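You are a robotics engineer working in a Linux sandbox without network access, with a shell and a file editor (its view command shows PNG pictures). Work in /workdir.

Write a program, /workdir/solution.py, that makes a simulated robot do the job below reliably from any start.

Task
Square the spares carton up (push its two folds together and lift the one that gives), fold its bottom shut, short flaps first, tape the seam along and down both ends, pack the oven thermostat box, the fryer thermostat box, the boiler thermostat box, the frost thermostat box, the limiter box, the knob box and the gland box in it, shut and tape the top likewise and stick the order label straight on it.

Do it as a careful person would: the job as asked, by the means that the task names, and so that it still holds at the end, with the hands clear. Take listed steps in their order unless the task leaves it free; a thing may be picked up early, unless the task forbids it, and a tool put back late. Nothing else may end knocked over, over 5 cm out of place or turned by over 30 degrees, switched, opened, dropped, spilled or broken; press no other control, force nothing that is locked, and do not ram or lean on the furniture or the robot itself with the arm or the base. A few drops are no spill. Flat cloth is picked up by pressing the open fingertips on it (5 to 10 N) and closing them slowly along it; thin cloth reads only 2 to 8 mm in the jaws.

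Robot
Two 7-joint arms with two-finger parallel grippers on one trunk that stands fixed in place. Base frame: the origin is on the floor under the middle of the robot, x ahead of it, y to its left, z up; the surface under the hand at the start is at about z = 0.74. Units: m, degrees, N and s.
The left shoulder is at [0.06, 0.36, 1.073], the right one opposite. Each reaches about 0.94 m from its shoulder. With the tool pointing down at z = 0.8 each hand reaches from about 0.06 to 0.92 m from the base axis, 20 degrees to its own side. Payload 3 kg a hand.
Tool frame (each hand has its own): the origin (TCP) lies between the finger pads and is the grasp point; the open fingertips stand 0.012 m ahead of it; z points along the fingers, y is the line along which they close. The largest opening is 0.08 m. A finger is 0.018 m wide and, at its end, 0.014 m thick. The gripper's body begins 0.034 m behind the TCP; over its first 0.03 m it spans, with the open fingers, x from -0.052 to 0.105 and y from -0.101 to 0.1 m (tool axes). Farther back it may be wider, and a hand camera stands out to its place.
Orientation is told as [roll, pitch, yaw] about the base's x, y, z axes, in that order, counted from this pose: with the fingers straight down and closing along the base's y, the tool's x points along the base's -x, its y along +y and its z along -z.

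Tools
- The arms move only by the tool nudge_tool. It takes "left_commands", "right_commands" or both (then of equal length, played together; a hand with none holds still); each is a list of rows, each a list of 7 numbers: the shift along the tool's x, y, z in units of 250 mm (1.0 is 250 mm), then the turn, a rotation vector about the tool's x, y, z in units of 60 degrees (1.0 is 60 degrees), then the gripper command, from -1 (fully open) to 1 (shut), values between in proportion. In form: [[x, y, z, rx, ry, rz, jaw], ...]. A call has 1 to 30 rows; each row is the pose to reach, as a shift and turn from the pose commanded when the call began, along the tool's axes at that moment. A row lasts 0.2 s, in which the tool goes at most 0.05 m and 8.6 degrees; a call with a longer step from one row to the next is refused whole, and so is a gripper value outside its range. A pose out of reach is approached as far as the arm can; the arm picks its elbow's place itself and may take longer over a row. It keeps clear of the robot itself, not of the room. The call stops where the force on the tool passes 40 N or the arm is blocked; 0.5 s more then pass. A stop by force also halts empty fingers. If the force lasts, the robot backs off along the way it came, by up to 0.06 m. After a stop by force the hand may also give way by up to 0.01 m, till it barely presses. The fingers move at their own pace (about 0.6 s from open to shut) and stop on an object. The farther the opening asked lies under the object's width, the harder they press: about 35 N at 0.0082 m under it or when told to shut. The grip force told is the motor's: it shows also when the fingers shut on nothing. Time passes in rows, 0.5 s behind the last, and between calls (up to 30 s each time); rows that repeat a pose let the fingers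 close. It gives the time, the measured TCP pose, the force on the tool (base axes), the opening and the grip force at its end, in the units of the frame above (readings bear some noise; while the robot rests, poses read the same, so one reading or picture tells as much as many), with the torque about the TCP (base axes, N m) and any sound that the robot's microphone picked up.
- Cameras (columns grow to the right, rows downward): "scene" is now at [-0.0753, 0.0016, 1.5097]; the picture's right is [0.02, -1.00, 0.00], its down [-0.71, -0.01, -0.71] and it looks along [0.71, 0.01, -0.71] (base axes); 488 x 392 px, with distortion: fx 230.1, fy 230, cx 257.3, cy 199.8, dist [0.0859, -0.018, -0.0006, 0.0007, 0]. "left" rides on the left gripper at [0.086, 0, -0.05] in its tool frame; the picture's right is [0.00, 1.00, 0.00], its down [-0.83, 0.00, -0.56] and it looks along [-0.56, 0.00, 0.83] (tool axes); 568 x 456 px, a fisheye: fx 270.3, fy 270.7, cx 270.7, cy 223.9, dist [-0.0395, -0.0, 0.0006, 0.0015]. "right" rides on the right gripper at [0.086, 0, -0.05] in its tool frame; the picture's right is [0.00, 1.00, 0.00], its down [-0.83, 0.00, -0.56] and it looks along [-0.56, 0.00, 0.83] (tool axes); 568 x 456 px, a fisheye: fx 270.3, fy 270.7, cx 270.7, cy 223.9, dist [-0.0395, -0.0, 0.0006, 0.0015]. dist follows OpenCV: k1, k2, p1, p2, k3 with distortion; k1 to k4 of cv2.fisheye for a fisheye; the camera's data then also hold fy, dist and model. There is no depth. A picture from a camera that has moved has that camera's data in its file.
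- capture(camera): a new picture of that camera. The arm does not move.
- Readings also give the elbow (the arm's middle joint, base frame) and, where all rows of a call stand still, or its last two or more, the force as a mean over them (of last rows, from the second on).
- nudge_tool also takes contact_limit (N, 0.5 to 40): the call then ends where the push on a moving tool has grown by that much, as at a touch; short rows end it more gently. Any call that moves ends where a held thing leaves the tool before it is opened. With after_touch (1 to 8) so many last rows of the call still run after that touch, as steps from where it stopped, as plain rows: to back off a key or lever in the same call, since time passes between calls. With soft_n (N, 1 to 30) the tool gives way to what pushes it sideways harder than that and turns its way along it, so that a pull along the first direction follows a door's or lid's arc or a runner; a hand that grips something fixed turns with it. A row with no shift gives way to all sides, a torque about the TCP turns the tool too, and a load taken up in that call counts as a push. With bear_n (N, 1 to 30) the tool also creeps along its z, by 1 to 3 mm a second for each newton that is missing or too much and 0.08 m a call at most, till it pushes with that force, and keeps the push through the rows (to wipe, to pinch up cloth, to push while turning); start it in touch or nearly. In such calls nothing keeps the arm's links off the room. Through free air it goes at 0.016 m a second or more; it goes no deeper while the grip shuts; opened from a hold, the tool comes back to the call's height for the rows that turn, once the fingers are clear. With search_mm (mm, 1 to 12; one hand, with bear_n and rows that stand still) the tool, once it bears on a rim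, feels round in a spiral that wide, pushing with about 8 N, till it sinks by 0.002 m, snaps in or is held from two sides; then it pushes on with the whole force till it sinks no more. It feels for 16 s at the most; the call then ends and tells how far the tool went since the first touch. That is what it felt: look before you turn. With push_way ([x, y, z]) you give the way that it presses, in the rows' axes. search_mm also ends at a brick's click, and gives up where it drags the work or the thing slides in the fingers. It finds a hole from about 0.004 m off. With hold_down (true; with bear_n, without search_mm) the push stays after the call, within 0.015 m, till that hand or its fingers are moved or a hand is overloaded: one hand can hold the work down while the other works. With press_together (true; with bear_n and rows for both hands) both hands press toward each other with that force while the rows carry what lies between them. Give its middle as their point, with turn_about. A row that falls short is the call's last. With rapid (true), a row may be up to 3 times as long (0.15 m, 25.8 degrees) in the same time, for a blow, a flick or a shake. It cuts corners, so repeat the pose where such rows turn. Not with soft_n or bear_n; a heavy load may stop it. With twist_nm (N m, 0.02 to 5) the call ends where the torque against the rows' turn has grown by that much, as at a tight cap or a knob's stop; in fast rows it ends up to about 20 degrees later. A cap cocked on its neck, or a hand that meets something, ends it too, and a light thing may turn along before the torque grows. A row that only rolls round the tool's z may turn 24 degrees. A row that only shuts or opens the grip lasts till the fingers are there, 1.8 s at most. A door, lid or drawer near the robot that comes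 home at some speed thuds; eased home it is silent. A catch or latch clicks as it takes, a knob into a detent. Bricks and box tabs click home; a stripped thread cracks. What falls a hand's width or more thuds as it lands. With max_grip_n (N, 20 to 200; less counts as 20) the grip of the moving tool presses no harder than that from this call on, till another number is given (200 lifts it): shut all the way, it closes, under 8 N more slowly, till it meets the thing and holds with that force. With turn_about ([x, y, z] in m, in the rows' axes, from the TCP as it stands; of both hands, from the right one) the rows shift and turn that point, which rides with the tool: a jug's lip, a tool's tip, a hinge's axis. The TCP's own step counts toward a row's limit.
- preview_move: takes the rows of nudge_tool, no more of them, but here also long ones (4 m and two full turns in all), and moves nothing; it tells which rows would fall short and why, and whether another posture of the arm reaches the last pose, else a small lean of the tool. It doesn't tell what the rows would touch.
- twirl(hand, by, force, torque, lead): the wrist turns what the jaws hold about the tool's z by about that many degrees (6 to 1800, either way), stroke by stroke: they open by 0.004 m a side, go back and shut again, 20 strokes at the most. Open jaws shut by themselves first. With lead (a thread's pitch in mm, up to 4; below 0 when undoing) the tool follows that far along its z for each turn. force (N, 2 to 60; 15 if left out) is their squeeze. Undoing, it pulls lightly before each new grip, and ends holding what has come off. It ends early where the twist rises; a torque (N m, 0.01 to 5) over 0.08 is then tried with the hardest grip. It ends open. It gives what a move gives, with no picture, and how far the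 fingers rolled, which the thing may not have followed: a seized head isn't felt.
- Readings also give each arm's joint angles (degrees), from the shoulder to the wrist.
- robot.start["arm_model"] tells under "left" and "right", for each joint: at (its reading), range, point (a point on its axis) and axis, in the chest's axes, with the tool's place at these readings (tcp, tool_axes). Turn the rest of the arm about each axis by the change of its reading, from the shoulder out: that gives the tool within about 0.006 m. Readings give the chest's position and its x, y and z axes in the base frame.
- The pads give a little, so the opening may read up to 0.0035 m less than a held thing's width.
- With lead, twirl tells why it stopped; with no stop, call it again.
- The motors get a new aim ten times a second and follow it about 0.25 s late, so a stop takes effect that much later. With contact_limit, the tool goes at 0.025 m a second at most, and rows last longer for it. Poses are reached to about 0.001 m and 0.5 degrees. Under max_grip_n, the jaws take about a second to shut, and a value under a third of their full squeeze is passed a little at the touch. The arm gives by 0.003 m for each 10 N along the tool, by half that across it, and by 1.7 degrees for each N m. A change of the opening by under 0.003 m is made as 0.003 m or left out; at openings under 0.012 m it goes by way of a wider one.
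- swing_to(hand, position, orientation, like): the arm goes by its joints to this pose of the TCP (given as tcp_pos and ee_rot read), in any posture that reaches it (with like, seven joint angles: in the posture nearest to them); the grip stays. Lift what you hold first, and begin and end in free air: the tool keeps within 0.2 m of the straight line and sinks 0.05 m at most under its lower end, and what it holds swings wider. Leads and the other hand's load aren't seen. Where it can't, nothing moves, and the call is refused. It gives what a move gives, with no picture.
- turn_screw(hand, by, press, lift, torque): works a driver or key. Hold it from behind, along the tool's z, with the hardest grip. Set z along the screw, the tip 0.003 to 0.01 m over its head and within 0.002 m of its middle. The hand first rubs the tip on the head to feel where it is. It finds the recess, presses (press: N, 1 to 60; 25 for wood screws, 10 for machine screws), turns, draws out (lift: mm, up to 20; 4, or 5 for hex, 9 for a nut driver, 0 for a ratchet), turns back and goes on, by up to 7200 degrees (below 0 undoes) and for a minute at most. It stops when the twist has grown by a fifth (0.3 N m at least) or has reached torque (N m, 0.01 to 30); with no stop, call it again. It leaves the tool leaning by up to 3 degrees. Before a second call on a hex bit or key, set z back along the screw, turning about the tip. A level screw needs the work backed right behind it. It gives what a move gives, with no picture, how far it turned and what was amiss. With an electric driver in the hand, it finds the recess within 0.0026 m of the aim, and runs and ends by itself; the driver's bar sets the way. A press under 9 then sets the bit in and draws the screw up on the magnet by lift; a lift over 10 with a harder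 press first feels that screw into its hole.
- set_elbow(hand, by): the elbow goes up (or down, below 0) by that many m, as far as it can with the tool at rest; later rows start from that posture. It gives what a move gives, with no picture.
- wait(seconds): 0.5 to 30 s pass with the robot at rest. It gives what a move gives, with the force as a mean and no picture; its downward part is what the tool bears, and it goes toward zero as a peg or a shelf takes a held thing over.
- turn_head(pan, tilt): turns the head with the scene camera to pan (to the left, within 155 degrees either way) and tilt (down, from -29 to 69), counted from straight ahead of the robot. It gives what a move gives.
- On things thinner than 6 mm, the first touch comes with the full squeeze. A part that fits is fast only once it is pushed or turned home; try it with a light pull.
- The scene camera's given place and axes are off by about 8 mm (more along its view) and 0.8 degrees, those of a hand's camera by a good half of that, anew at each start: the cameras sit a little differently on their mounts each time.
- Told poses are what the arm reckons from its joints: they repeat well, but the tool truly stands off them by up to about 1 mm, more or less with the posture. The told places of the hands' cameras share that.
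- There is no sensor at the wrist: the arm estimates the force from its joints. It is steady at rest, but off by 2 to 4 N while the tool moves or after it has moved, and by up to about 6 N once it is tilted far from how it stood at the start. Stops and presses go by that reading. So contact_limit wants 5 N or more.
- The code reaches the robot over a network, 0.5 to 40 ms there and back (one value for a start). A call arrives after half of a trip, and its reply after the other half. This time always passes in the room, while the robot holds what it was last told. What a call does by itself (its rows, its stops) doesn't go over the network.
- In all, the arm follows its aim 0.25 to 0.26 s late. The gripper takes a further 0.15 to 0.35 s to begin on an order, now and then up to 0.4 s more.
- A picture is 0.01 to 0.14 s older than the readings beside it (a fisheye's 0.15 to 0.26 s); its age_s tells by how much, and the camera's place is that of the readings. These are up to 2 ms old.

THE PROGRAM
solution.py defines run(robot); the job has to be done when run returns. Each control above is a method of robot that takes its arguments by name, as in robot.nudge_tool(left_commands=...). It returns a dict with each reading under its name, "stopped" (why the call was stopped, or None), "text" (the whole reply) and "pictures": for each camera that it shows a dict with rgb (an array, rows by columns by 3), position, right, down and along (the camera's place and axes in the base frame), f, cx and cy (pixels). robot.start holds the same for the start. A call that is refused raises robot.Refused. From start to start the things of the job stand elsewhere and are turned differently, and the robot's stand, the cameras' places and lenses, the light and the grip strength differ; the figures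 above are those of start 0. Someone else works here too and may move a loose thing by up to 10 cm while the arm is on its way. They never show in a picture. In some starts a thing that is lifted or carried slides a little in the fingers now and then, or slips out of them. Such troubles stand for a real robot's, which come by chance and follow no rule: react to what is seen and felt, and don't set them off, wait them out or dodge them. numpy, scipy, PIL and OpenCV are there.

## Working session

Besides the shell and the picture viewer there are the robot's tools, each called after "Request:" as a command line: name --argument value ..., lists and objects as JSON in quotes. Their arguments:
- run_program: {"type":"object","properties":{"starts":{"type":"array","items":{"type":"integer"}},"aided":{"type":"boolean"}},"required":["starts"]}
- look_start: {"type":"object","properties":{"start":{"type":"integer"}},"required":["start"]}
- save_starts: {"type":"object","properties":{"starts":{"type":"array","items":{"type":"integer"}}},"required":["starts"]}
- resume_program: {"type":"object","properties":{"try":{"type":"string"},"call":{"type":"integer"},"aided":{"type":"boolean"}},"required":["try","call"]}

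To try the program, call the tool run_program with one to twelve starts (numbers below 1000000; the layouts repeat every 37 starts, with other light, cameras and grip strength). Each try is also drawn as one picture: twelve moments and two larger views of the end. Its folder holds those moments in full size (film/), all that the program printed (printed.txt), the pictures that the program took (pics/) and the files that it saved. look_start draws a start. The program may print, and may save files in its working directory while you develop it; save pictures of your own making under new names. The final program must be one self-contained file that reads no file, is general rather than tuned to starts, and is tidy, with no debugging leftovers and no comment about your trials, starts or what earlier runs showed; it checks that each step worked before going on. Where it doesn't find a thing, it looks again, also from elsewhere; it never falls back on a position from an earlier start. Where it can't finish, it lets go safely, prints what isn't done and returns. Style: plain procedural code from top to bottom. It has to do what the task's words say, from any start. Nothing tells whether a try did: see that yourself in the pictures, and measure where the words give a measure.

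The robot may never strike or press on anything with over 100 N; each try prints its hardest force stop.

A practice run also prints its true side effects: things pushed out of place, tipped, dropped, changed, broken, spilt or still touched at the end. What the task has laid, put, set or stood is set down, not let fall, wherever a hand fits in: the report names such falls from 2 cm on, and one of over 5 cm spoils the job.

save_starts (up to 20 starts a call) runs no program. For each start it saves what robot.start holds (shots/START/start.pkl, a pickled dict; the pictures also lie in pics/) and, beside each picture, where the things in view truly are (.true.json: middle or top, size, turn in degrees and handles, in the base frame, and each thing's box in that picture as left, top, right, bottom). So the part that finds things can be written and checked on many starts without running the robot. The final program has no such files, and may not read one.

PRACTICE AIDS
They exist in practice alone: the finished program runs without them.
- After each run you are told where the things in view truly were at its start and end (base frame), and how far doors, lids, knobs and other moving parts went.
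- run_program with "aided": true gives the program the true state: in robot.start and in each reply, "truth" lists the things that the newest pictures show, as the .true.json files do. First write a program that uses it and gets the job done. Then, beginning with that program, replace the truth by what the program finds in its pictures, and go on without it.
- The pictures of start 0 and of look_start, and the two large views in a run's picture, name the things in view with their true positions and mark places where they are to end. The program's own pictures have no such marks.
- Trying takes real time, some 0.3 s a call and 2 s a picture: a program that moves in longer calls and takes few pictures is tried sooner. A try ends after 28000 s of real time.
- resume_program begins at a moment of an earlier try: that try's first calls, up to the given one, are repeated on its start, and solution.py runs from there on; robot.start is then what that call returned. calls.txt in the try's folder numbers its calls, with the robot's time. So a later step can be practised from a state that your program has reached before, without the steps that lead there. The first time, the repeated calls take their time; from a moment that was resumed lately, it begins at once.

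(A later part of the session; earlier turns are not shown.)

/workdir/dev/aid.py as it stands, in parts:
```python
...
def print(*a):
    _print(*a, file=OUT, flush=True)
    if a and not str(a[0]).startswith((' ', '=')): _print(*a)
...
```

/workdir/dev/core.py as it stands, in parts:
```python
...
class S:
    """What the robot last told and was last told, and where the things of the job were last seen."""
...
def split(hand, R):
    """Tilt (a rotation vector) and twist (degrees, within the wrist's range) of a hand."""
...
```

View /workdir/view/a.png

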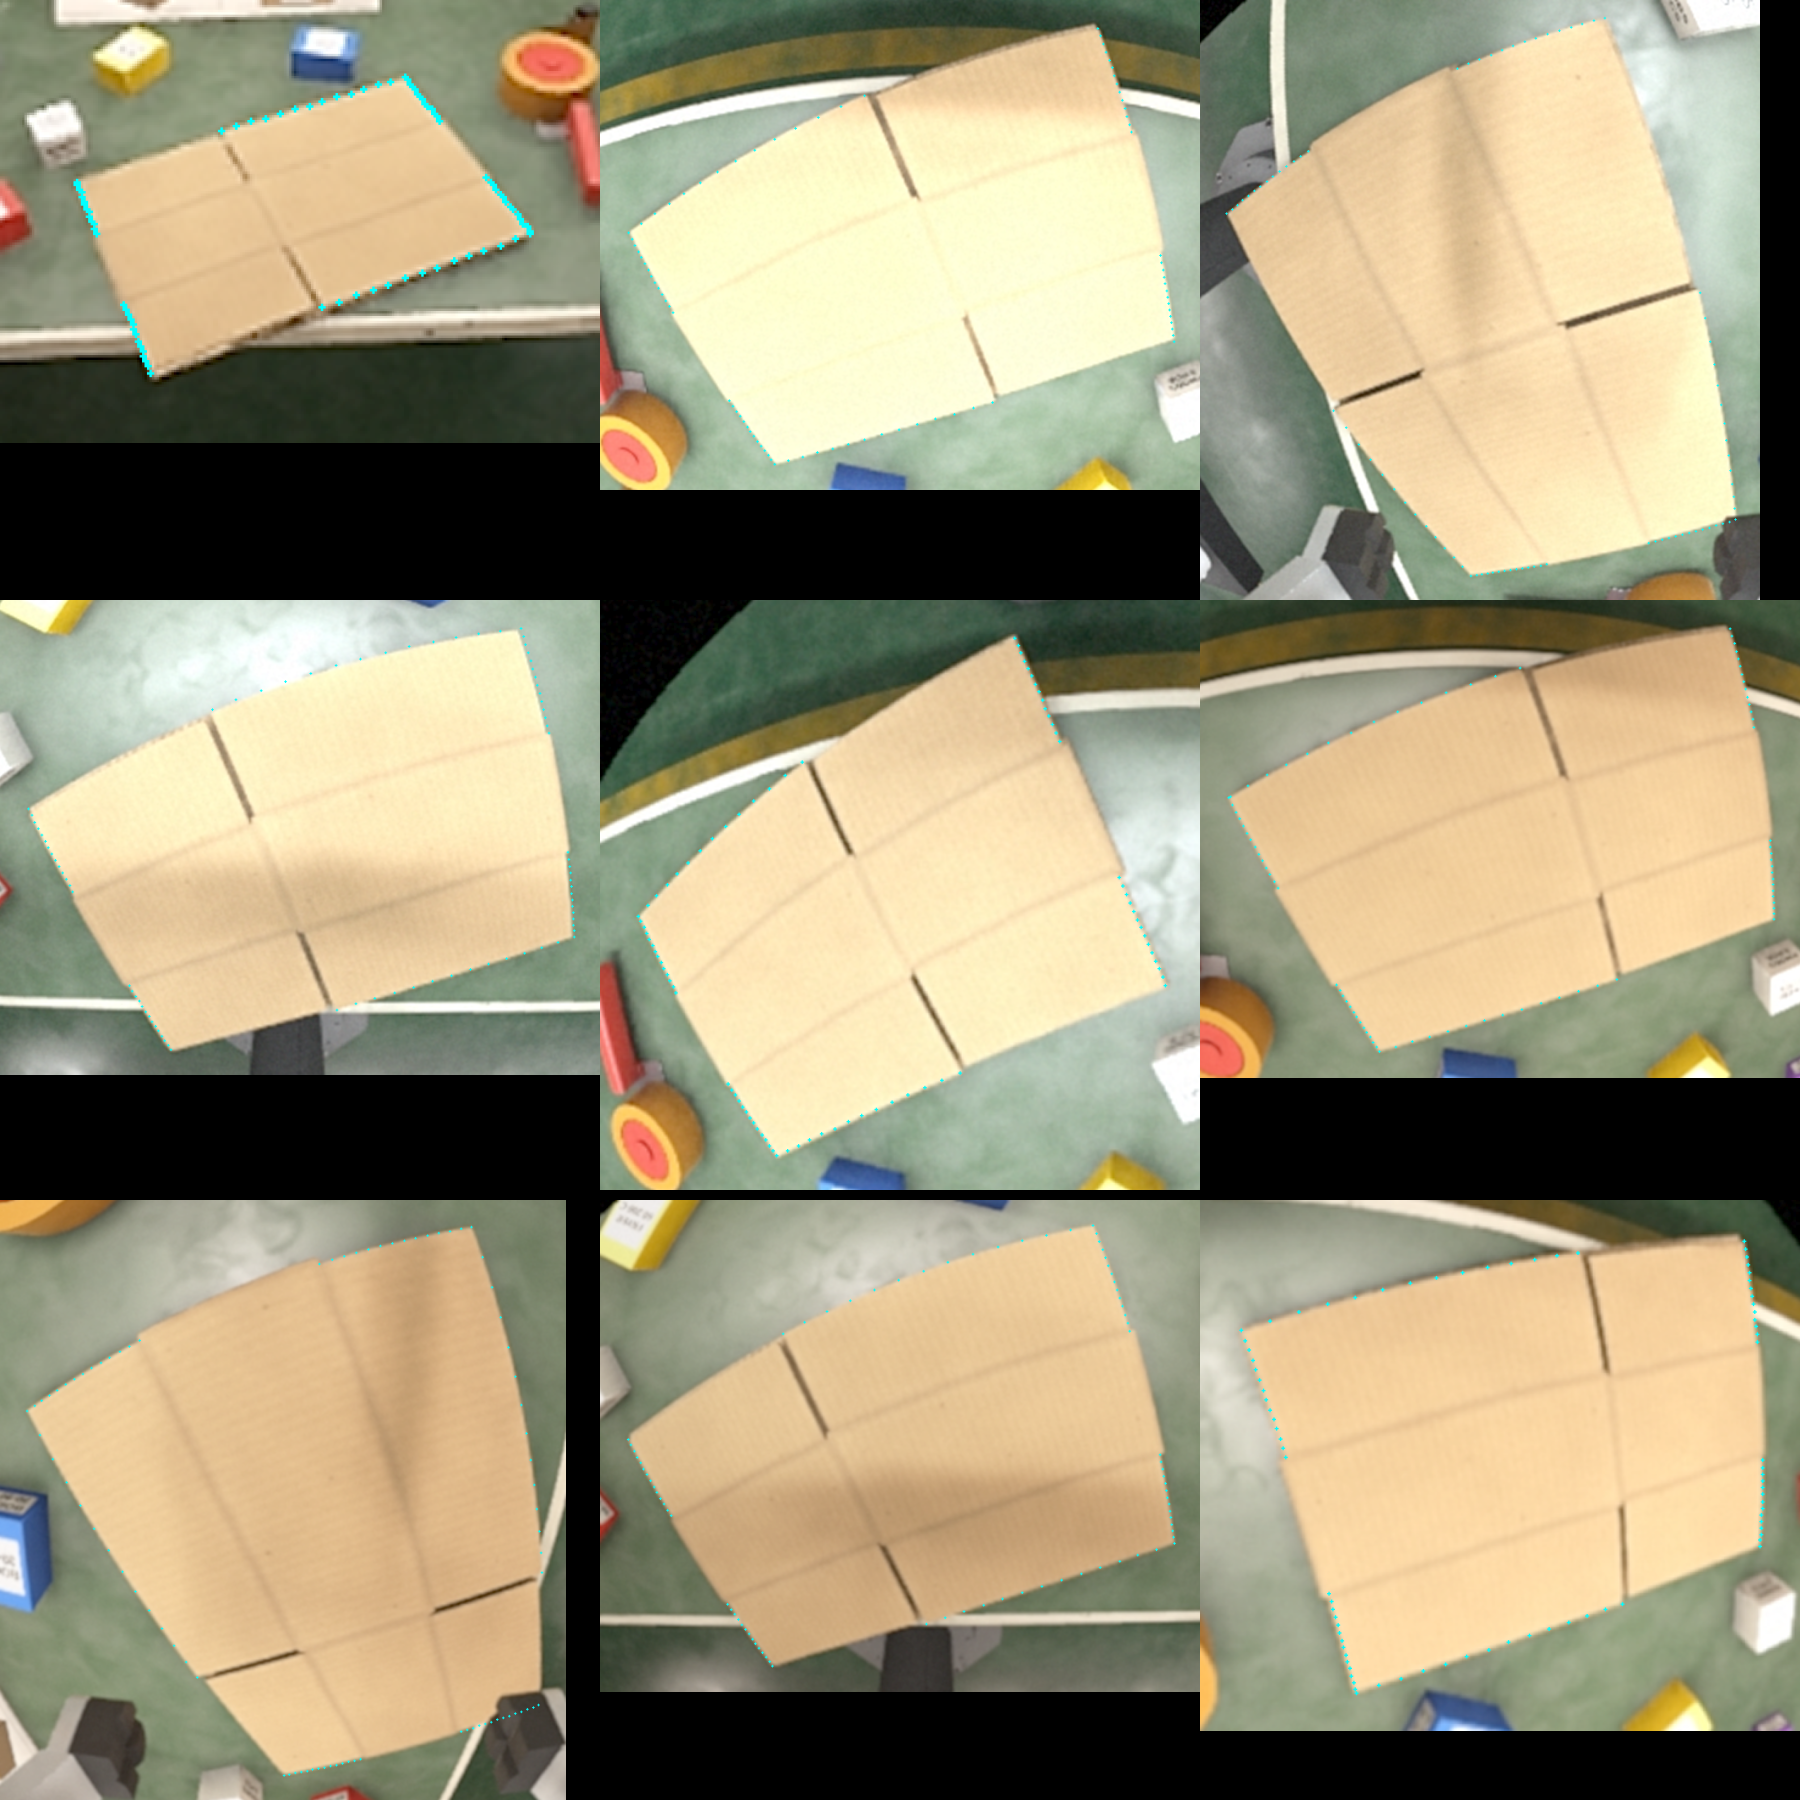

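```bash
cd /workdir/dev; cat > /tmp/a.py <<'E'
import glob,re
rows=[]
for d in sorted(glob.glob('/workdir/runs/1[1-9][0-9]_start*/log.txt')):
    s=open(d).read().split('\n'); name=d.split('/')[-2]
    if int(name[:3])<113: continue
    y=None
    for i,l in enumerate(s):
        m=re.match(r'\s+turned.*\[(\d+) (-?\d+) (\d+)\]',l)
        if m: y=int(m.group(2))
        if l.startswith('   [-116.') and y is not None:
            nx=[x for x in s[i+1:i+40]]
            q=lambda x:x.split('|')[1].strip() if '|' in x else x[:40]
            end=next((x for x in nx if re.match(r'\s+\[-169\.',x)),'')
            rows.append((y,name,q(l),q(nx[0]),q(end)))
rows.sort()
import collections
print(len(rows))
for r in rows[::12]+[r for r in rows if r[0]>35]: print(*r,sep=' ; ')
E
python3 /tmp/a.py; grep -l "out of reach" ../runs/1[1-3]*/printed.txt
```

```text
127
-11 ; 115_start301 ; 19 -5 5 131 91 57 47 ; 17 -1 26 171 152 83 -90 ; 15 -14 11 138 92 57 52
-10 ; 115_start308 ; 17 -5 7 131 91 58 47 ; 19 -1 24 171 151 83 -90 ; 16 -14 10 138 92 57 52
-10 ; 124_start331 ; 17 -5 8 131 91 57 46 ; 19 -1 24 170 152 83 -90 ; 16 -13 10 138 92 57 52
3 ; 122_start312 ; 20 -4 6 130 92 56 47 ; 19 0 25 169 152 82 -90 ; 16 -12 12 136 92 57 52
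29 ; 113_start59 ; 22 -3 7 128 94 53 47 ; 21 2 29 166 159 80 -92 ; 18 -10 14 134 95 52 52
70 ; 115_start305 ; 23 1 11 124 95 49 48 ; 27 6 26 160 161 77 -93 ; 21 -6 15 130 96 49 52
77 ; 115_start306 ; 16 3 8 133 96 58 35 ; 25 23 12 164 144 94 -103 ; 17 -5 10 140 98 57 39
77 ; 134_start328 ; 18 3 7 133 97 57 34 ; 25 23 12 164 145 94 -103 ; 17 -6 10 140 98 56 40
78 ; 124_start323 ; 18 3 7 133 97 57 34 ; 25 23 12 164 145 94 -103 ; 16 -5 11 140 98 56 39
106 ; 139_start424 ; 22 5 7 131 100 54 35 ; 30 24 13 161 152 93 -102 ; 20 -3 12 138 101 53 39
138 ; 113_start73 ; 26 8 6 127 102 51 36 ; 38 24 11 157 158 91 -100 ; 25 0 10 134 104 49 39
38 ; 115_start304 ; 20 -2 11 127 94 52 48 ; 22 4 29 164 160 79 -93 ; 18 -10 15 133 96 51 52
39 ; 124_start329 ; 23 -1 8 127 94 52 48 ; 23 4 28 164 159 79 -93 ; 18 -9 15 133 95 51 52
41 ; 126_start403 ; 21 -1 10 127 94 51 48 ; 24 4 26 164 159 80 -92 ; 20 -9 14 133 95 51 52
41 ; 134_start403 ; 24 -1 8 127 94 51 48 ; 23 4 28 164 160 79 -92 ; 19 -9 14 133 96 51 52
51 ; 113_start73 ; 17 0 15 126 94 51 48 ; 17 5 34 163 159 79 -93 ; 13 -8 21 132 96 51 52
51 ; 124_start332 ; 22 0 10 125 95 50 48 ; 26 5 26 162 160 78 -93 ; 21 -7 14 131 95 50 52
53 ; 113_start36 ; 20 0 13 126 96 50 48 ; 20 5 33 162 161 78 -94 ; 16 -8 19 132 97 50 52
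68 ; 122_start320 ; 11 2 23 124 95 49 47 ; 11 8 41 160 159 77 -95 ; 7 -7 28 130 97 50 52
70 ; 115_start305 ; 23 1 11 124 95 49 48 ; 27 6 26 160 161 77 -93 ; 21 -6 15 130 96 49 52
70 ; 139_start431 ; 28 2 7 124 96 49 48 ; 32 6 22 160 163 77 -93 ; 26 -6 12 130 96 47 52
71 ; 139_start416 ; 25 2 9 124 95 49 48 ; 26 6 27 160 161 78 -93 ; 20 -6 16 130 97 48 52
71 ; 139_start426 ; 25 1 9 124 97 47 47 ; -17 19 68 159 158 72 -106 ; -34 68 105 108 133 -26 -27
71 ; 139_start426 ; 26 1 9 124 96 48 47 ; tape_seam: a pose is out of reach ; -34 68 105 108 133 -26 -27
72 ; 122_start315 ; 15 2 19 123 96 48 48 ; 19 8 35 160 161 77 -95 ; 14 -6 23 129 97 49 53
76 ; 124_start327 ; 17 3 7 133 97 57 35 ; 25 23 12 164 145 95 -103 ; 17 -6 11 140 98 56 39
77 ; 113_start40 ; 18 3 7 133 98 56 34 ; 26 23 13 164 148 94 -102 ; 17 -5 11 140 100 55 39
77 ; 113_start69 ; 18 3 7 133 97 57 35 ; 24 23 14 164 145 94 -104 ; 16 -5 11 140 98 56 39
77 ; 113_start97 ; 18 3 7 133 98 56 34 ; 24 24 14 164 146 94 -103 ; 16 -5 11 140 98 56 39
77 ; 115_start301 ; 16 4 8 133 97 57 34 ; 25 23 12 163 144 94 -103 ; 16 -4 11 140 98 57 38
77 ; 115_start302 ; 18 3 6 133 97 57 35 ; 24 23 14 164 145 94 -103 ; 17 -5 11 140 98 56 39
77 ; 115_start306 ; 16 3 8 133 96 58 35 ; 25 23 12 164 144 94 -103 ; 17 -5 10 140 98 57 39
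77 ; 115_start307 ; 18 3 7 133 98 57 35 ; 25 23 12 164 146 94 -103 ; 17 -5 11 140 98 56 39
77 ; 115_start309 ; 17 4 7 133 97 57 36 ; 25 23 12 164 144 94 -103 ; 17 -5 10 140 98 57 39
77 ; 122_start319 ; 18 3 7 133 98 56 35 ; 26 23 13 164 147 94 -103 ; 17 -5 11 140 99 55 39
77 ; 122_start321 ; 18 3 7 133 97 57 35 ; 25 23 12 164 145 95 -103 ; 17 -5 10 140 98 56 39
77 ; 124_start324 ; 17 3 7 133 97 57 36 ; 25 23 12 164 145 94 -103 ; 17 -5 10 140 98 56 39
77 ; 124_start326 ; 18 3 6 133 96 57 36 ; 24 23 12 164 144 94 -103 ; 16 -5 11 140 98 57 39
77 ; 124_start328 ; 18 4 7 133 98 56 34 ; 24 23 13 163 146 94 -103 ; 16 -5 12 140 99 56 39
77 ; 124_start330 ; 18 3 6 133 97 57 35 ; 23 23 13 164 144 94 -104 ; 17 -6 10 140 98 56 39
77 ; 124_start331 ; 18 3 7 133 97 57 35 ; 25 23 12 164 145 94 -103 ; 17 -5 10 140 98 56 38
77 ; 124_start333 ; 18 3 7 133 97 57 35 ; 24 24 14 164 145 94 -103 ; 17 -5 11 140 98 56 39
77 ; 134_start323 ; 18 3 6 133 97 57 35 ; 23 23 14 164 145 94 -104 ; 17 -6 10 140 98 56 39
77 ; 134_start328 ; 18 3 7 133 97 57 34 ; 25 23 12 164 145 94 -103 ; 17 -6 10 140 98 56 40
77 ; 134_start333 ; 18 3 7 133 97 57 35 ; 25 23 12 164 146 95 -103 ; 17 -5 11 140 98 56 40
77 ; 134_start336 ; 18 4 7 133 97 57 35 ; 25 23 12 164 145 94 -103 ; 17 -5 10 140 98 56 39
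77 ; 134_start338 ; 18 4 6 133 96 58 35 ; 24 23 13 164 144 94 -104 ; 17 -5 10 140 98 57 39
77 ; 134_start339 ; 18 3 6 133 96 58 35 ; 23 23 13 164 144 94 -104 ; 17 -6 10 140 98 57 39
77 ; 139_start412 ; 18 3 7 133 98 56 35 ; 24 23 14 163 147 94 -103 ; 17 -5 11 140 99 55 39
77 ; 139_start417 ; 18 3 7 133 96 57 35 ; 25 23 12 164 144 95 -103 ; 17 -5 10 140 97 57 39
77 ; 139_start427 ; 18 3 7 133 98 56 35 ; 26 23 13 164 147 95 -103 ; 17 -6 11 140 99 55 39
77 ; 139_start430 ; 18 3 6 133 98 56 35 ; 24 23 14 164 147 94 -103 ; 17 -6 11 140 99 56 39
78 ; 113_start71 ; 18 3 6 133 96 57 36 ; 23 23 13 164 144 94 -103 ; 17 -5 10 140 98 57 39
78 ; 115_start310 ; 18 3 6 133 97 57 35 ; 23 24 13 164 144 94 -103 ; 17 -5 10 140 98 57 39
78 ; 122_start316 ; 18 3 7 133 97 57 35 ; 25 23 12 164 145 94 -103 ; 17 -5 11 140 98 56 39
78 ; 124_start323 ; 18 3 7 133 97 57 34 ; 25 23 12 164 145 94 -103 ; 16 -5 11 140 98 56 39
78 ; 124_start325 ; 18 3 7 133 97 57 35 ; 26 23 12 164 146 94 -103 ; 17 -5 11 140 98 56 39
90 ; 113_start92 ; 20 1 7 136 101 55 32 ; 28 23 14 165 151 95 -103 ; 18 -7 12 143 102 54 38
90 ; 122_start314 ; 19 4 8 132 99 55 35 ; 28 24 14 162 150 93 -103 ; 18 -4 12 139 100 54 39
90 ; 139_start425 ; 19 4 7 131 98 56 36 ; 26 24 14 162 148 93 -102 ; 18 -4 11 138 99 55 39
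91 ; 122_start312 ; 23 5 4 132 98 56 35 ; 32 23 9 162 148 95 -101 ; 22 -4 7 139 99 55 39
95 ; 122_start317 ; 23 4 4 132 99 55 36 ; 33 23 10 162 152 95 -101 ; 22 -4 8 139 100 53 39
95 ; 139_start428 ; 22 5 4 131 98 55 36 ; 31 23 10 162 149 94 -101 ; 21 -4 8 138 99 54 39
101 ; 124_start334 ; 21 5 6 131 98 55 35 ; 30 24 12 162 149 94 -102 ; 20 -3 10 138 99 54 40
106 ; 113_start54 ; 21 5 7 131 99 55 35 ; 30 24 13 161 151 93 -102 ; 20 -3 11 138 101 54 39
106 ; 122_start311 ; 21 5 7 130 99 54 35 ; 30 24 13 161 152 93 -102 ; 20 -3 12 137 101 53 39
106 ; 122_start313 ; 21 5 7 130 99 54 35 ; 30 24 13 161 150 93 -102 ; 19 -3 12 137 100 53 39
106 ; 139_start424 ; 22 5 7 131 100 54 35 ; 30 24 13 161 152 93 -102 ; 20 -3 12 138 101 53 39
107 ; 134_start311 ; 20 5 8 130 99 55 35 ; 29 24 13 161 149 93 -102 ; 19 -3 12 138 100 54 39
114 ; 115_start300 ; 21 6 8 130 100 54 36 ; 30 24 14 160 152 92 -102 ; 19 -2 13 136 101 53 39
114 ; 134_start337 ; 21 5 8 130 99 54 36 ; 30 24 13 161 150 93 -102 ; 20 -3 12 137 100 53 39
116 ; 113_start59 ; 21 6 8 130 102 52 33 ; 31 24 14 159 154 92 -102 ; 19 -2 13 137 103 51 38
116 ; 122_start318 ; 21 6 9 130 100 53 35 ; 31 24 14 160 154 92 -102 ; 20 -2 13 137 102 52 39
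118 ; 139_start429 ; 26 6 3 129 99 54 36 ; 35 23 9 160 152 93 -100 ; 24 -2 8 136 101 52 39
123 ; 134_start335 ; 26 7 4 128 100 54 36 ; 36 24 10 159 154 93 -100 ; 24 -1 9 135 102 52 39
126 ; 115_start304 ; 26 6 5 129 102 52 35 ; 38 24 10 159 156 92 -100 ; 25 -1 9 136 103 50 39
127 ; 124_start329 ; 24 7 6 128 100 53 36 ; 36 24 10 159 153 92 -100 ; 24 -1 9 135 101 52 39
128 ; 134_start403 ; 25 7 5 128 100 53 36 ; 36 24 10 159 154 92 -100 ; 24 -1 9 135 102 52 39
137 ; 124_start330 ; 17 -5 8 131 91 57 47 ; 19 -1 24 171 152 83 -90 ; 16 -13 10 137 92 57 52
138 ; 113_start73 ; 26 8 6 127 102 51 36 ; 38 24 11 157 158 91 -100 ; 25 0 10 134 104 49 39
139 ; 124_start332 ; 26 8 6 126 101 52 36 ; 37 24 11 157 155 90 -100 ; 24 1 11 133 102 50 39
140 ; 113_start36 ; 26 8 6 127 102 51 36 ; 39 24 11 157 158 91 -100 ; 25 0 10 134 104 49 39
157 ; 115_start305 ; 26 9 8 125 102 50 36 ; 39 25 12 155 159 90 -100 ; 25 2 12 132 104 48 39
158 ; 139_start431 ; 27 9 7 125 104 49 36 ; 40 25 12 154 160 89 -100 ; 25 2 12 132 105 47 39
159 ; 122_start315 ; 27 9 7 125 102 50 36 ; 39 25 12 155 159 90 -100 ; 25 2 12 132 104 48 39
159 ; 139_start416 ; 26 9 8 125 102 50 36 ; 38 25 12 155 158 90 -100 ; 24 2 13 132 104 48 39
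../runs/110_start62/printed.txt
../runs/112_start71/printed.txt
../runs/113_start9/printed.txt
../runs/118_start303/printed.txt
../runs/119_start303/printed.txt
../runs/125_start403/printed.txt
../runs/135_start412/printed.txt
../runs/139_start426/printed.txt
```

```bash
cd /workdir/dev; cat > /tmp/a.py <<'E'
exec(open('/workdir/dev/vt.py').read())
m=S.robot.start['arm_model']['right']; print(m['range']); print(m['axis']); print(m['point']); print(m['at'])
E
python3 /tmp/a.py; grep -n "def bring_to" -A32 job.py; grep -n "def settle" -A22 core.py
```

```text
[[-164.0, 164.0], [-99.0, 99.0], [-164.0, 164.0], [6.0, 174.0], [-164.0, 164.0], [-33.0, 179.0], [-209.0, 119.0]]
[[0.0, 0.0, 1.0], [-0.3835, 0.9236, 0.0], [-0.0539, -0.0224, 0.9983], [-0.4526, 0.8917, -0.0045], [0.6725, 0.3381, -0.6583], [-0.4504, 0.8928, -0.0016], [0.001, -0.0012, -1.0]]
[[0.06, -0.36, 0.0], [0.06, -0.36, 0.0], [0.043, -0.3671, 0.3155], [0.1164, -0.3298, 0.3203], [0.4229, -0.1751, 0.1296], [0.4229, -0.1751, 0.1296], [0.5016, -0.1356, 0.0226]]
[22.55, -3.35, 4.37, 134.51, 0.22, 48.81, 26.75]
242:def bring_to(seam):
243-    """Have the carton stand on the working spot with its seam along this azimuth; gives the last look at it."""
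244-    for _ in range(6):
245-        views, seen = find_carton()
246-        askew, off, crosswise = abs(near(S.yaw, 0, 90)), np.linalg.norm(S.centre - S.spot), abs(near(S.yaw - seam, 0, 180)) > 45
247-        if askew > 20:
248-            turn_left(S.centre)
249-        elif crosswise and off < 0.05:
250-            turn_left(S.spot)
251-        elif askew > 6 or off > (0.025 if seam else 0.01):  # the tape gun only just reaches round the far end
252-            slide_back()
253-        else:
254-            return views, seen
255-    raise Trouble('the carton does not stay on the working spot')
217:def settle(hand, swivel=0):
218-    """Bring the arm back to its usual posture and onto its aim if it has wandered, or swing the elbow out by swivel degrees."""
219-    (p, R), now = S.aim[hand], A(*S.reply[hand + '_joint angles'])
220-    joints = posture(hand, p, R, swivel)
221-    wandered = joints is not None and np.abs(joints - now).max() > (10 if swivel else 35)
222-    if wandered or (S.jaw[hand] > 0 and np.linalg.norm(lag(hand)) > 0.0015):
223-        print('   settle', hand, wandered and (np.round(now), np.round(joints)), mm(lag(hand)))  #DEV
224-        try:
225-            S.reply = S.robot.swing_to(hand=hand, position=p.tolist(), like=(joints if wandered else now).tolist(),
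226-                                       orientation=Rot.from_matrix(R @ DOWN).as_euler('xyz', degrees=True).tolist())
227-        except S.robot.Refused:
228-            S.reply = S.robot.set_elbow(hand=hand, by=0.3)
229-            print('   refused', qq(), mm(lag(hand)))  #DEV
230-        S.aim[hand] = pose(hand) if S.reply['stopped'] else (p, R)
231-
232-
233-def elbows_up(*hands):
234-    """Leaning a hand swings its elbow out until forearm and hand line up; this brings it back with the tool at rest."""
235-    for hand in hands or SIDE:
236-        if abs(S.reply[hand + '_joint angles'][2]) > 25:
237-            S.reply = S.robot.set_elbow(hand=hand, by=0.3)
238-            print('   elbow', hand, S.reply['stopped'], qq(), mm(lag(hand)))  #DEV
239-
```

```bash
cd /workdir/dev; ls; wc -l core.py vision.py see.py job.py pack.py gun.py label.py steps.py; cat gun.py
```

```text
aid.py
b.py
c1.py
cam.py
core.py
corners.pkl
cs.py
cs2.py
cs3.py
data.py
e1.py
gl.py
gun.py
head.py
job.py
label.py
lay.pkl
lg.sh
lv.py
m.py
main.py
mk.sh
mont.py
o1
o2
offl.py
old
p2.py
p3.py
pack.py
pr.sh
see.py
sm.sh
sol_114.py
sol_125.py
sol_135.py
steps.py
sub.py
t1.py
t2.py
t3.py
t4.py
t_b2.py
t_b3.py
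t_box.py
t_c2.py
t_c3.py
t_c4.py
t_card.py
t_col.py
t_far.py
t_fl.py
t_fl2.py
t_flat.py
t_g3.py
t_gun.py
t_h.py
t_hue.py
t_j.py
t_k.py
t_lab.py
t_lay.py
t_lg.py
t_pass.py
t_plan.py
t_r.py
t_rg.py
t_st.py
t_stress.py
t_t.py
t_tail.py
t_wall.py
t_wb.py
t_z.py
tf.py
tp.py
tp2.py
tq.py
vision.py
vt.py
wb.pkl
x.py
  278 core.py
  204 vision.py
  259 see.py
  255 job.py
  246 pack.py
  263 gun.py
  104 label.py
  161 steps.py
 1770 total


# ---------------------------------------------------------------- the tape gun

ROLLER, ROLLER_R = A(-0.182, -0.035, 0), 0.0125  # the roller's middle, from the grip, and its radius
BRACE = rot(Y, -19)  # with the hand tilted so, the handle's tail rests under the wrist and the gun cannot tip
TAIL = 0.052  # how far the roller goes down each end of the carton


def pried():
    """By how many degrees the gun's handle has levered the jaws apart."""
    return max(0, (opening('right') - 0.022) / 0.00033)


def holds_gun():
    return S.armed and 0.017 < opening('right') < 0.034


def gun_grip(z):
    return at(S.gun[0], z), upright(S.gun[1]) @ BRACE


def feeder():
    """The label feeder, and the label that stands out from it."""
    middle, heading = S.label
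    return [Block(middle + 0.026 * way(heading), heading, (0.118, 0.12, 0.076)), Block(middle, heading, (0.114, 0.076, 0.076))]


def shut_carton():
    return Block(S.centre, S.yaw, (2 * (LONG + CARD), 2 * (WIDE + CARD), S.top + 0.06 - TABLE))


def handle_grasp(middle, yaw):
    """A pose in which the right hand gets at the handle of the fallen gun."""
    blocks = feeder() + [shut_carton(), Block(middle + 0.15 * way(yaw), yaw, (0.15, 0.1, 0.11))]
    for roll, along, (twist, lean) in product((0, 20, -20, 35, -35), (0.03, 0, -0.03), ((0, -19), (180, 25), (180, 45), (0, 10), (0, 35))):
        p, R = at(middle + along * way(yaw), max(middle[2], 0.77)), rot(way(yaw), roll) @ upright(yaw + twist) @ rot(Y, lean)
        points = np.vstack([hand_points(0.06) - back * Z for back in (0, 0.04, 0.08)]) @ R.T + p
        route = p + 0.01 * X, p + 0.12 * Z, drawn_in('right', p - 0.08 * R[:, 2], 1.05) + 0.02 * X
        if clearance(points, blocks) > 0.002 and all(posture('right', q, R) is not None for q in route):
            print('   grasp', roll, along, twist, lean)  #DEV
            return p, R
    raise Trouble('the tape gun has fallen where the hand cannot get at it')


def push_carton_off():
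    find_carton()
    (x, y, _), to, low = S.centre, S.spot[1] + 0.15, S.top - 0.015
    push = (y - 0.19, ABOVE), (y - 0.19, low), (to - WIDE - CARD, low), (to - 0.2, ABOVE)
    go(right=[touching(A(x, *place), leaning(Y, 55)) for place in push], jaws={'right': 0.06}, step=0.015)
    S.centre = A(x, max(y, to), 0)
    st('turned')  #DEV


def fetch_gun():
    """Make room and carry the fallen gun there; if it lies there already, tip it onto its next side."""
    if S.centre[1] < S.spot[1] + 0.13:
        push_carton_off()
    free = A(0.56, S.spot[1] - 0.12, 0)
    views = look_down('right', free + 0.15 * X)
    middle, yaw = find_on_right('tape gun', handle_in, views)
    middle, yaw = handle_in(look_down('right', middle, 0, 1.05) + views) or (middle, yaw)
    p, R = handle_grasp(middle, yaw)
    over('right', p - 0.08 * R[:, 2], R, 0.06, height=1.05)
    go(right=(p - 0.08 * R[:, 2], R))
    go(right=(p, R), step=0.008, hold=1, options={'contact_limit': 12})
    grip('right', 0, 4, max_grip_n=200)
    print('   pinched', opening('right')); snap('gun pinched', 'scene')  #DEV
    need(0.017 < opening('right') < 0.042, 'the tape gun was not in the jaws')
    to, turned = at(free + rot(Z, -yaw) @ (p - middle), p[2]), rot(Z, -yaw) @ R
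    if np.linalg.norm(at(middle, 0) - free) < 0.1 and abs(yaw) < 30:
        tip, height = (78, 0.832) if opening('right') < 0.027 else (50, 0.812)
        go(right=[(at(to, 0.8), turned), (at(to, height), rot(X, tip) @ turned)], step=0.01, turn=5, hold=1)
    else:
        go(right=[(p + 0.12 * Z, R), (A(p[0], to[1], p[2] + 0.12), R), (to + 0.12 * Z, turned)], step=0.02)
        go(right=(to + 0.004 * Z, turned), step=0.008, hold=1)
    snap('gun down', 'scene')  #DEV
    grip('right', 0.07)
    shift('right', -0.08 * S.aim['right'][1][:, 2], step=0.02)
    snap('gun left', 'scene')  #DEV
    S.gun = free + 0.045 * X, 0


def find_gun():
    """Where the gun lies; one that has fallen far off or on a wrong side is set right first."""
    for _ in range(6):
        place, yaw = S.gun
        views = look_down('right', place + 0.04 * way(yaw), yaw, 0.97)
        with suppress(Trouble):
            S.gun, S.label = find_on_right('tape gun', gun_in, views), label_in(views) or S.label
            if np.linalg.norm(S.gun[0] - place) < 0.12:
                return S.gun
        need(S.home and S.top, 'the tape gun is not to be seen')
        fetch_gun()
    raise Trouble('the tape gun does not lie hub up')


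def slide_gun(to, heading):
    """Shift the gun along the table by the top of its handle."""
    place, yaw = S.gun
    over('right', place, upright(yaw), 0.042, height=0.95)
    go(right=(at(place, 0.82), upright(yaw)), step=0.03)
    go(right=(at(place, 0.787), upright(yaw)), step=0.01, hold=1, options={'contact_limit': 12})
    grip('right', 0, max_grip_n=200)
    need(0.015 < opening('right') < 0.026, 'the tape gun was not in the jaws')
    go(right=(at(to, 0.787), upright(heading)), step=0.006, turn=3, hold=1)
    grip('right', 0.042)
    shift('right', 0.04 * Z)
    S.gun = to, heading


def clear_the_fold():
    """Slide the gun off if its roll lies where the right hand comes down on the flat carton's fold."""
    def room(place, yaw):
        gap, aside, _ = (place + rot(Z, yaw) @ HUB - at(S.flat, 0)) @ rot(Z, S.flat[2]) - A(LONG + WIDE, -0.018, 0)
        return np.hypot(max(gap - 0.038, 0), max(abs(aside) - 0.036, 0)) - 0.053

    def free(place, yaw):
        rim = [HUB + 0.053 * way(angle) for angle in range(0, 360, 30)]
        rest = A((-0.11, 0.011, 0), (-0.11, -0.011, 0), (0, -0.044, 0), (0.1, -0.042, 0), (0.19, -0.046, 0))
        return clearance(at(place, 0.76) + np.vstack([rim, rest]) @ rot(Z, yaw).T, feeder() + [flat_block()]) > 0.004

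    place, yaw = find_gun()
    if room(place, yaw) < 0.003:
        moves = sorted(product(np.arange(-0.1, 0.11, 0.02), np.arange(-0.06, 0.005, 0.01), (0, -10, -20, -30)),
                       key=lambda move: np.hypot(*move[:2]) - 0.001 * move[2])
        places = ((place + A(x, y, 0), yaw + turn) for x, y, turn in moves)
        to = next((to for to in places if room(*to) > 0.012 and free(*to)), None)
        print('   gun off', to and (mm(to[0] - place), to[1] - yaw))  #DEV
        need(to, 'the tape gun is in the way')
        S.home = S.home or S.gun
        slide_gun(*to)


def take_gun():
    """Pick the gun up, after sliding it aside if the palm would meet the label feeder."""
    place, yaw = find_gun()
    S.home = S.home or S.gun
    (p, R), leftward = gun_grip(0.769), way(yaw + 90)
    aside = next((d for d in np.arange(0, 0.06, 0.01) if clearance(hand_points(0.06) @ R.T + p + d * leftward, feeder()) > 0.006), 0.06)
    print('   aside', aside)  #DEV
    if aside:
        slide_gun(place + aside * leftward, yaw)
    else:
        over('right', place, upright(yaw), 0.06, height=0.95)
    go(right=gun_grip(0.815), jaws={'right': 0.06})
    go(right=gun_grip(0.769), step=0.012, hold=1, options={'contact_limit': 12})
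    grip('right', 0, 4, max_grip_n=200)
    S.armed = 0.017 < opening('right') < 0.026
    need(S.armed, 'the tape gun was not in the jaws')
    snap('gun gripped', 'scene'); print('   force', S.reply['right_finger_force'])  #DEV
    go(right=gun_grip(0.95), step=0.02)
    need(holds_gun(), 'the tape gun slipped out')


def lay_gun_down():
    p, R = S.aim['right']
    high = max(p[2], S.top + 0.25)
    go(right=[(at(p, high), R), (A(np.clip(p[0], 0.52, 0.7), min(p[1], S.centre[1] - 0.2), high), R)])
    settle('right')
    go(right=[gun_grip(1.02), gun_grip(0.85)])
    go(right=gun_grip(0.79), step=0.012)
    snap('gun back', 'scene')  #DEV
    p, R = gun_grip(0.7695)
    with suppress(Trouble):
        go(right=(p - 0.002 * way(S.gun[1]), R), step=0.005, hold=1)
    grip('right', 0.06)
    S.armed = False
    shift('right', 0.06 * Z)


def put_gun_back():
    """Lay the gun down where it was picked up, and slide it to where it belongs."""
    if holds_gun():
        lay_gun_down()
    place, yaw = find_gun()
    if np.linalg.norm(place - S.home[0]) > 0.015 or abs(yaw - S.home[1]) > 10:
        slide_gun(*S.home)
    S.home = None


def tape():
    """Run the gun up the far end, along the seam and down the near end, and cut the tape there. Tells if the strip stayed whole."""
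    centre, top, along = S.centre, S.top, way(near(S.yaw, 0, 180))
    end, leftward, roller = LONG + CARD, np.cross(Z, along), ROLLER.copy()
    wall, now = end + ROLLER_R, A(end + 0.03, 0.03, 3, 0)

    def gun(x, z, slope, sag):
        R = rot(leftward, -slope) @ np.column_stack([Z, along, leftward])
        return at(centre + x * along, top + z) - R @ roller, R @ BRACE @ rot(Z, -sag)

    def roll(*keys, step=0.005, sag=0.0):
        rows, S.heard = [], ''
        for key in np.column_stack([keys, np.full(len(keys), sag)]):
            count = max(np.linalg.norm(key[:2] - now[:2]) / step, abs(key[2:] - now[2:]).sum() / 5, 1)
            rows.extend(np.linspace(now, key, int(np.ceil(count)) + 1)[1:])
            now[:] = key
        play({'right': [gun(*row) for row in rows + rows[-1:]]})
        print('  ', np.round(now[:2] * 1000), np.round(now[2:]), opening('right'), np.round(1000 * lag('right'), 1), S.heard[7:], '|', *np.round(S.reply['right_joint angles']).astype(int))  #DEV
        return S.heard

    p, R = gun(*now)
    go(right=[(at(S.aim['right'][0], 1.12), S.aim['right'][1]), (p - 0.16 * leftward + 0.03 * Z, R), (p, R)])
    settle('right', -4)
    roll((end + 0.03, -TAIL, 3), step=0.02)
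    go(left=(at(centre + 0.08 * along + 0.3 * leftward, top + 0.13), leaning(-leftward, 88)), hold=1)
    slide = slide_in_jaws(look('left'))
    need(abs(slide) < 0.012, 'the tape gun has slid in the jaws')
    roller[0] += slide * (abs(slide) > 0.003)
    hold_shut()
    creep = np.interp(S.reply['right_finger_force'], (20, 38), (0.012, 0.002))  # a weak grip yields and has to be followed up
    for press in (0.018, 0.024, 0.03):
        roll((end + 0.03, now[1], 3), (end + 0.03, -TAIL, 3), step=0.02)
        roll((wall - press, -TAIL, 3), step=0.003)
        if 'rip' in roll((wall - press - creep, -0.008, 3)):
            break
    else:
        raise Trouble('the tape did not stick')
    sounds = roll((wall - 0.02, 0.0145, 3), (end - 0.012, 0.007, 10))
    for _ in range(3):
        slack = 0.005 + lag('right')[2]
        if abs(slack) > 0.0015:
            roller[0] += slack
            sounds += roll((now[0] - 0.002, 0.007, 10))
    sounds += roll((end - 0.07, 0.007, 10))

    R = leaning(-leftward, 58)
    stand = touching(at(centre - 0.035 * along + 0.056 * leftward, top), R, -0.009)[0]
    shift('left', 0.04 * Z, step=0.01)
    go(left=[(at(centre - 0.115 * along + 0.17 * leftward, top + 0.1), S.aim['left'][1]), (stand + 0.05 * Z, R)], jaws={'left': 0.08})
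    go(left=(stand - 0.008 * Z, R), step=0.008, hold=1)  # no harder, or the empty carton sways on its open flaps
    sounds += roll((0.008 - end, 0.007, 10), step=0.012)
    whole = 'rip' in S.heard

    clear = -wall - 0.013  # round the edge, on which the roller would catch
    sounds += roll((-end - 0.005, 0.0155, 10), (clear, 0.0135, 10), (clear, 0.0095, 50), (clear, 0.001, 96), step=0.01)
    sag = pried()
    roll((clear, -0.0065, 96), step=0.004, sag=sag)
    free, down = lag('right'), ''
    for touch in np.arange(-0.0085, 0.02, 0.0015) - wall:
        stuck = 'rip' in down
        down += roll((touch, -0.0065, 96), step=0.004, sag=sag)
        if stuck or (lag('right') - free) @ along > (0.001 if 'rip' in down else 0.002):
            break
    early = 0.002 - wall - touch
    if early > 0.004:  # the gun has crept out of the jaws by that much
        roller[0] -= early
        now[0] = touch = touch + early
    down += roll((touch, -0.035, 96), sag=sag)
    whole &= 'rip' in down and 'snap' not in sounds + down
    sounds = roll((touch, 0.003 - TAIL, 96), sag=sag)
    sag = pried()
    sounds += roll((touch - 0.001, 0.001 - TAIL, 62), sag=sag)
    for slope, deeper in ((48, 0), (44, 0), (40, 0), (37, 0), (35, 0.002), (33, 0.005), (33, 0.009)):
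        sounds += roll((touch - 0.001 + deeper, now[1] - 0.0006, slope), sag=sag)
        if slope <= 40 and sounds.rfind('snap') > sounds.rfind('rip'):
            break
    need('snap' in sounds or not whole, 'the tape was not cut')
    roll((-end - 0.06, now[1], slope), step=0.008, sag=sag)
    roll((-end - 0.045, 0.03, 8), step=0.02)
    shift('left', 0.05 * Z, step=0.01)
    st('taped', 'bt'[S.top < 0.9]); print('   whole', whole)  #DEV
    return whole
```

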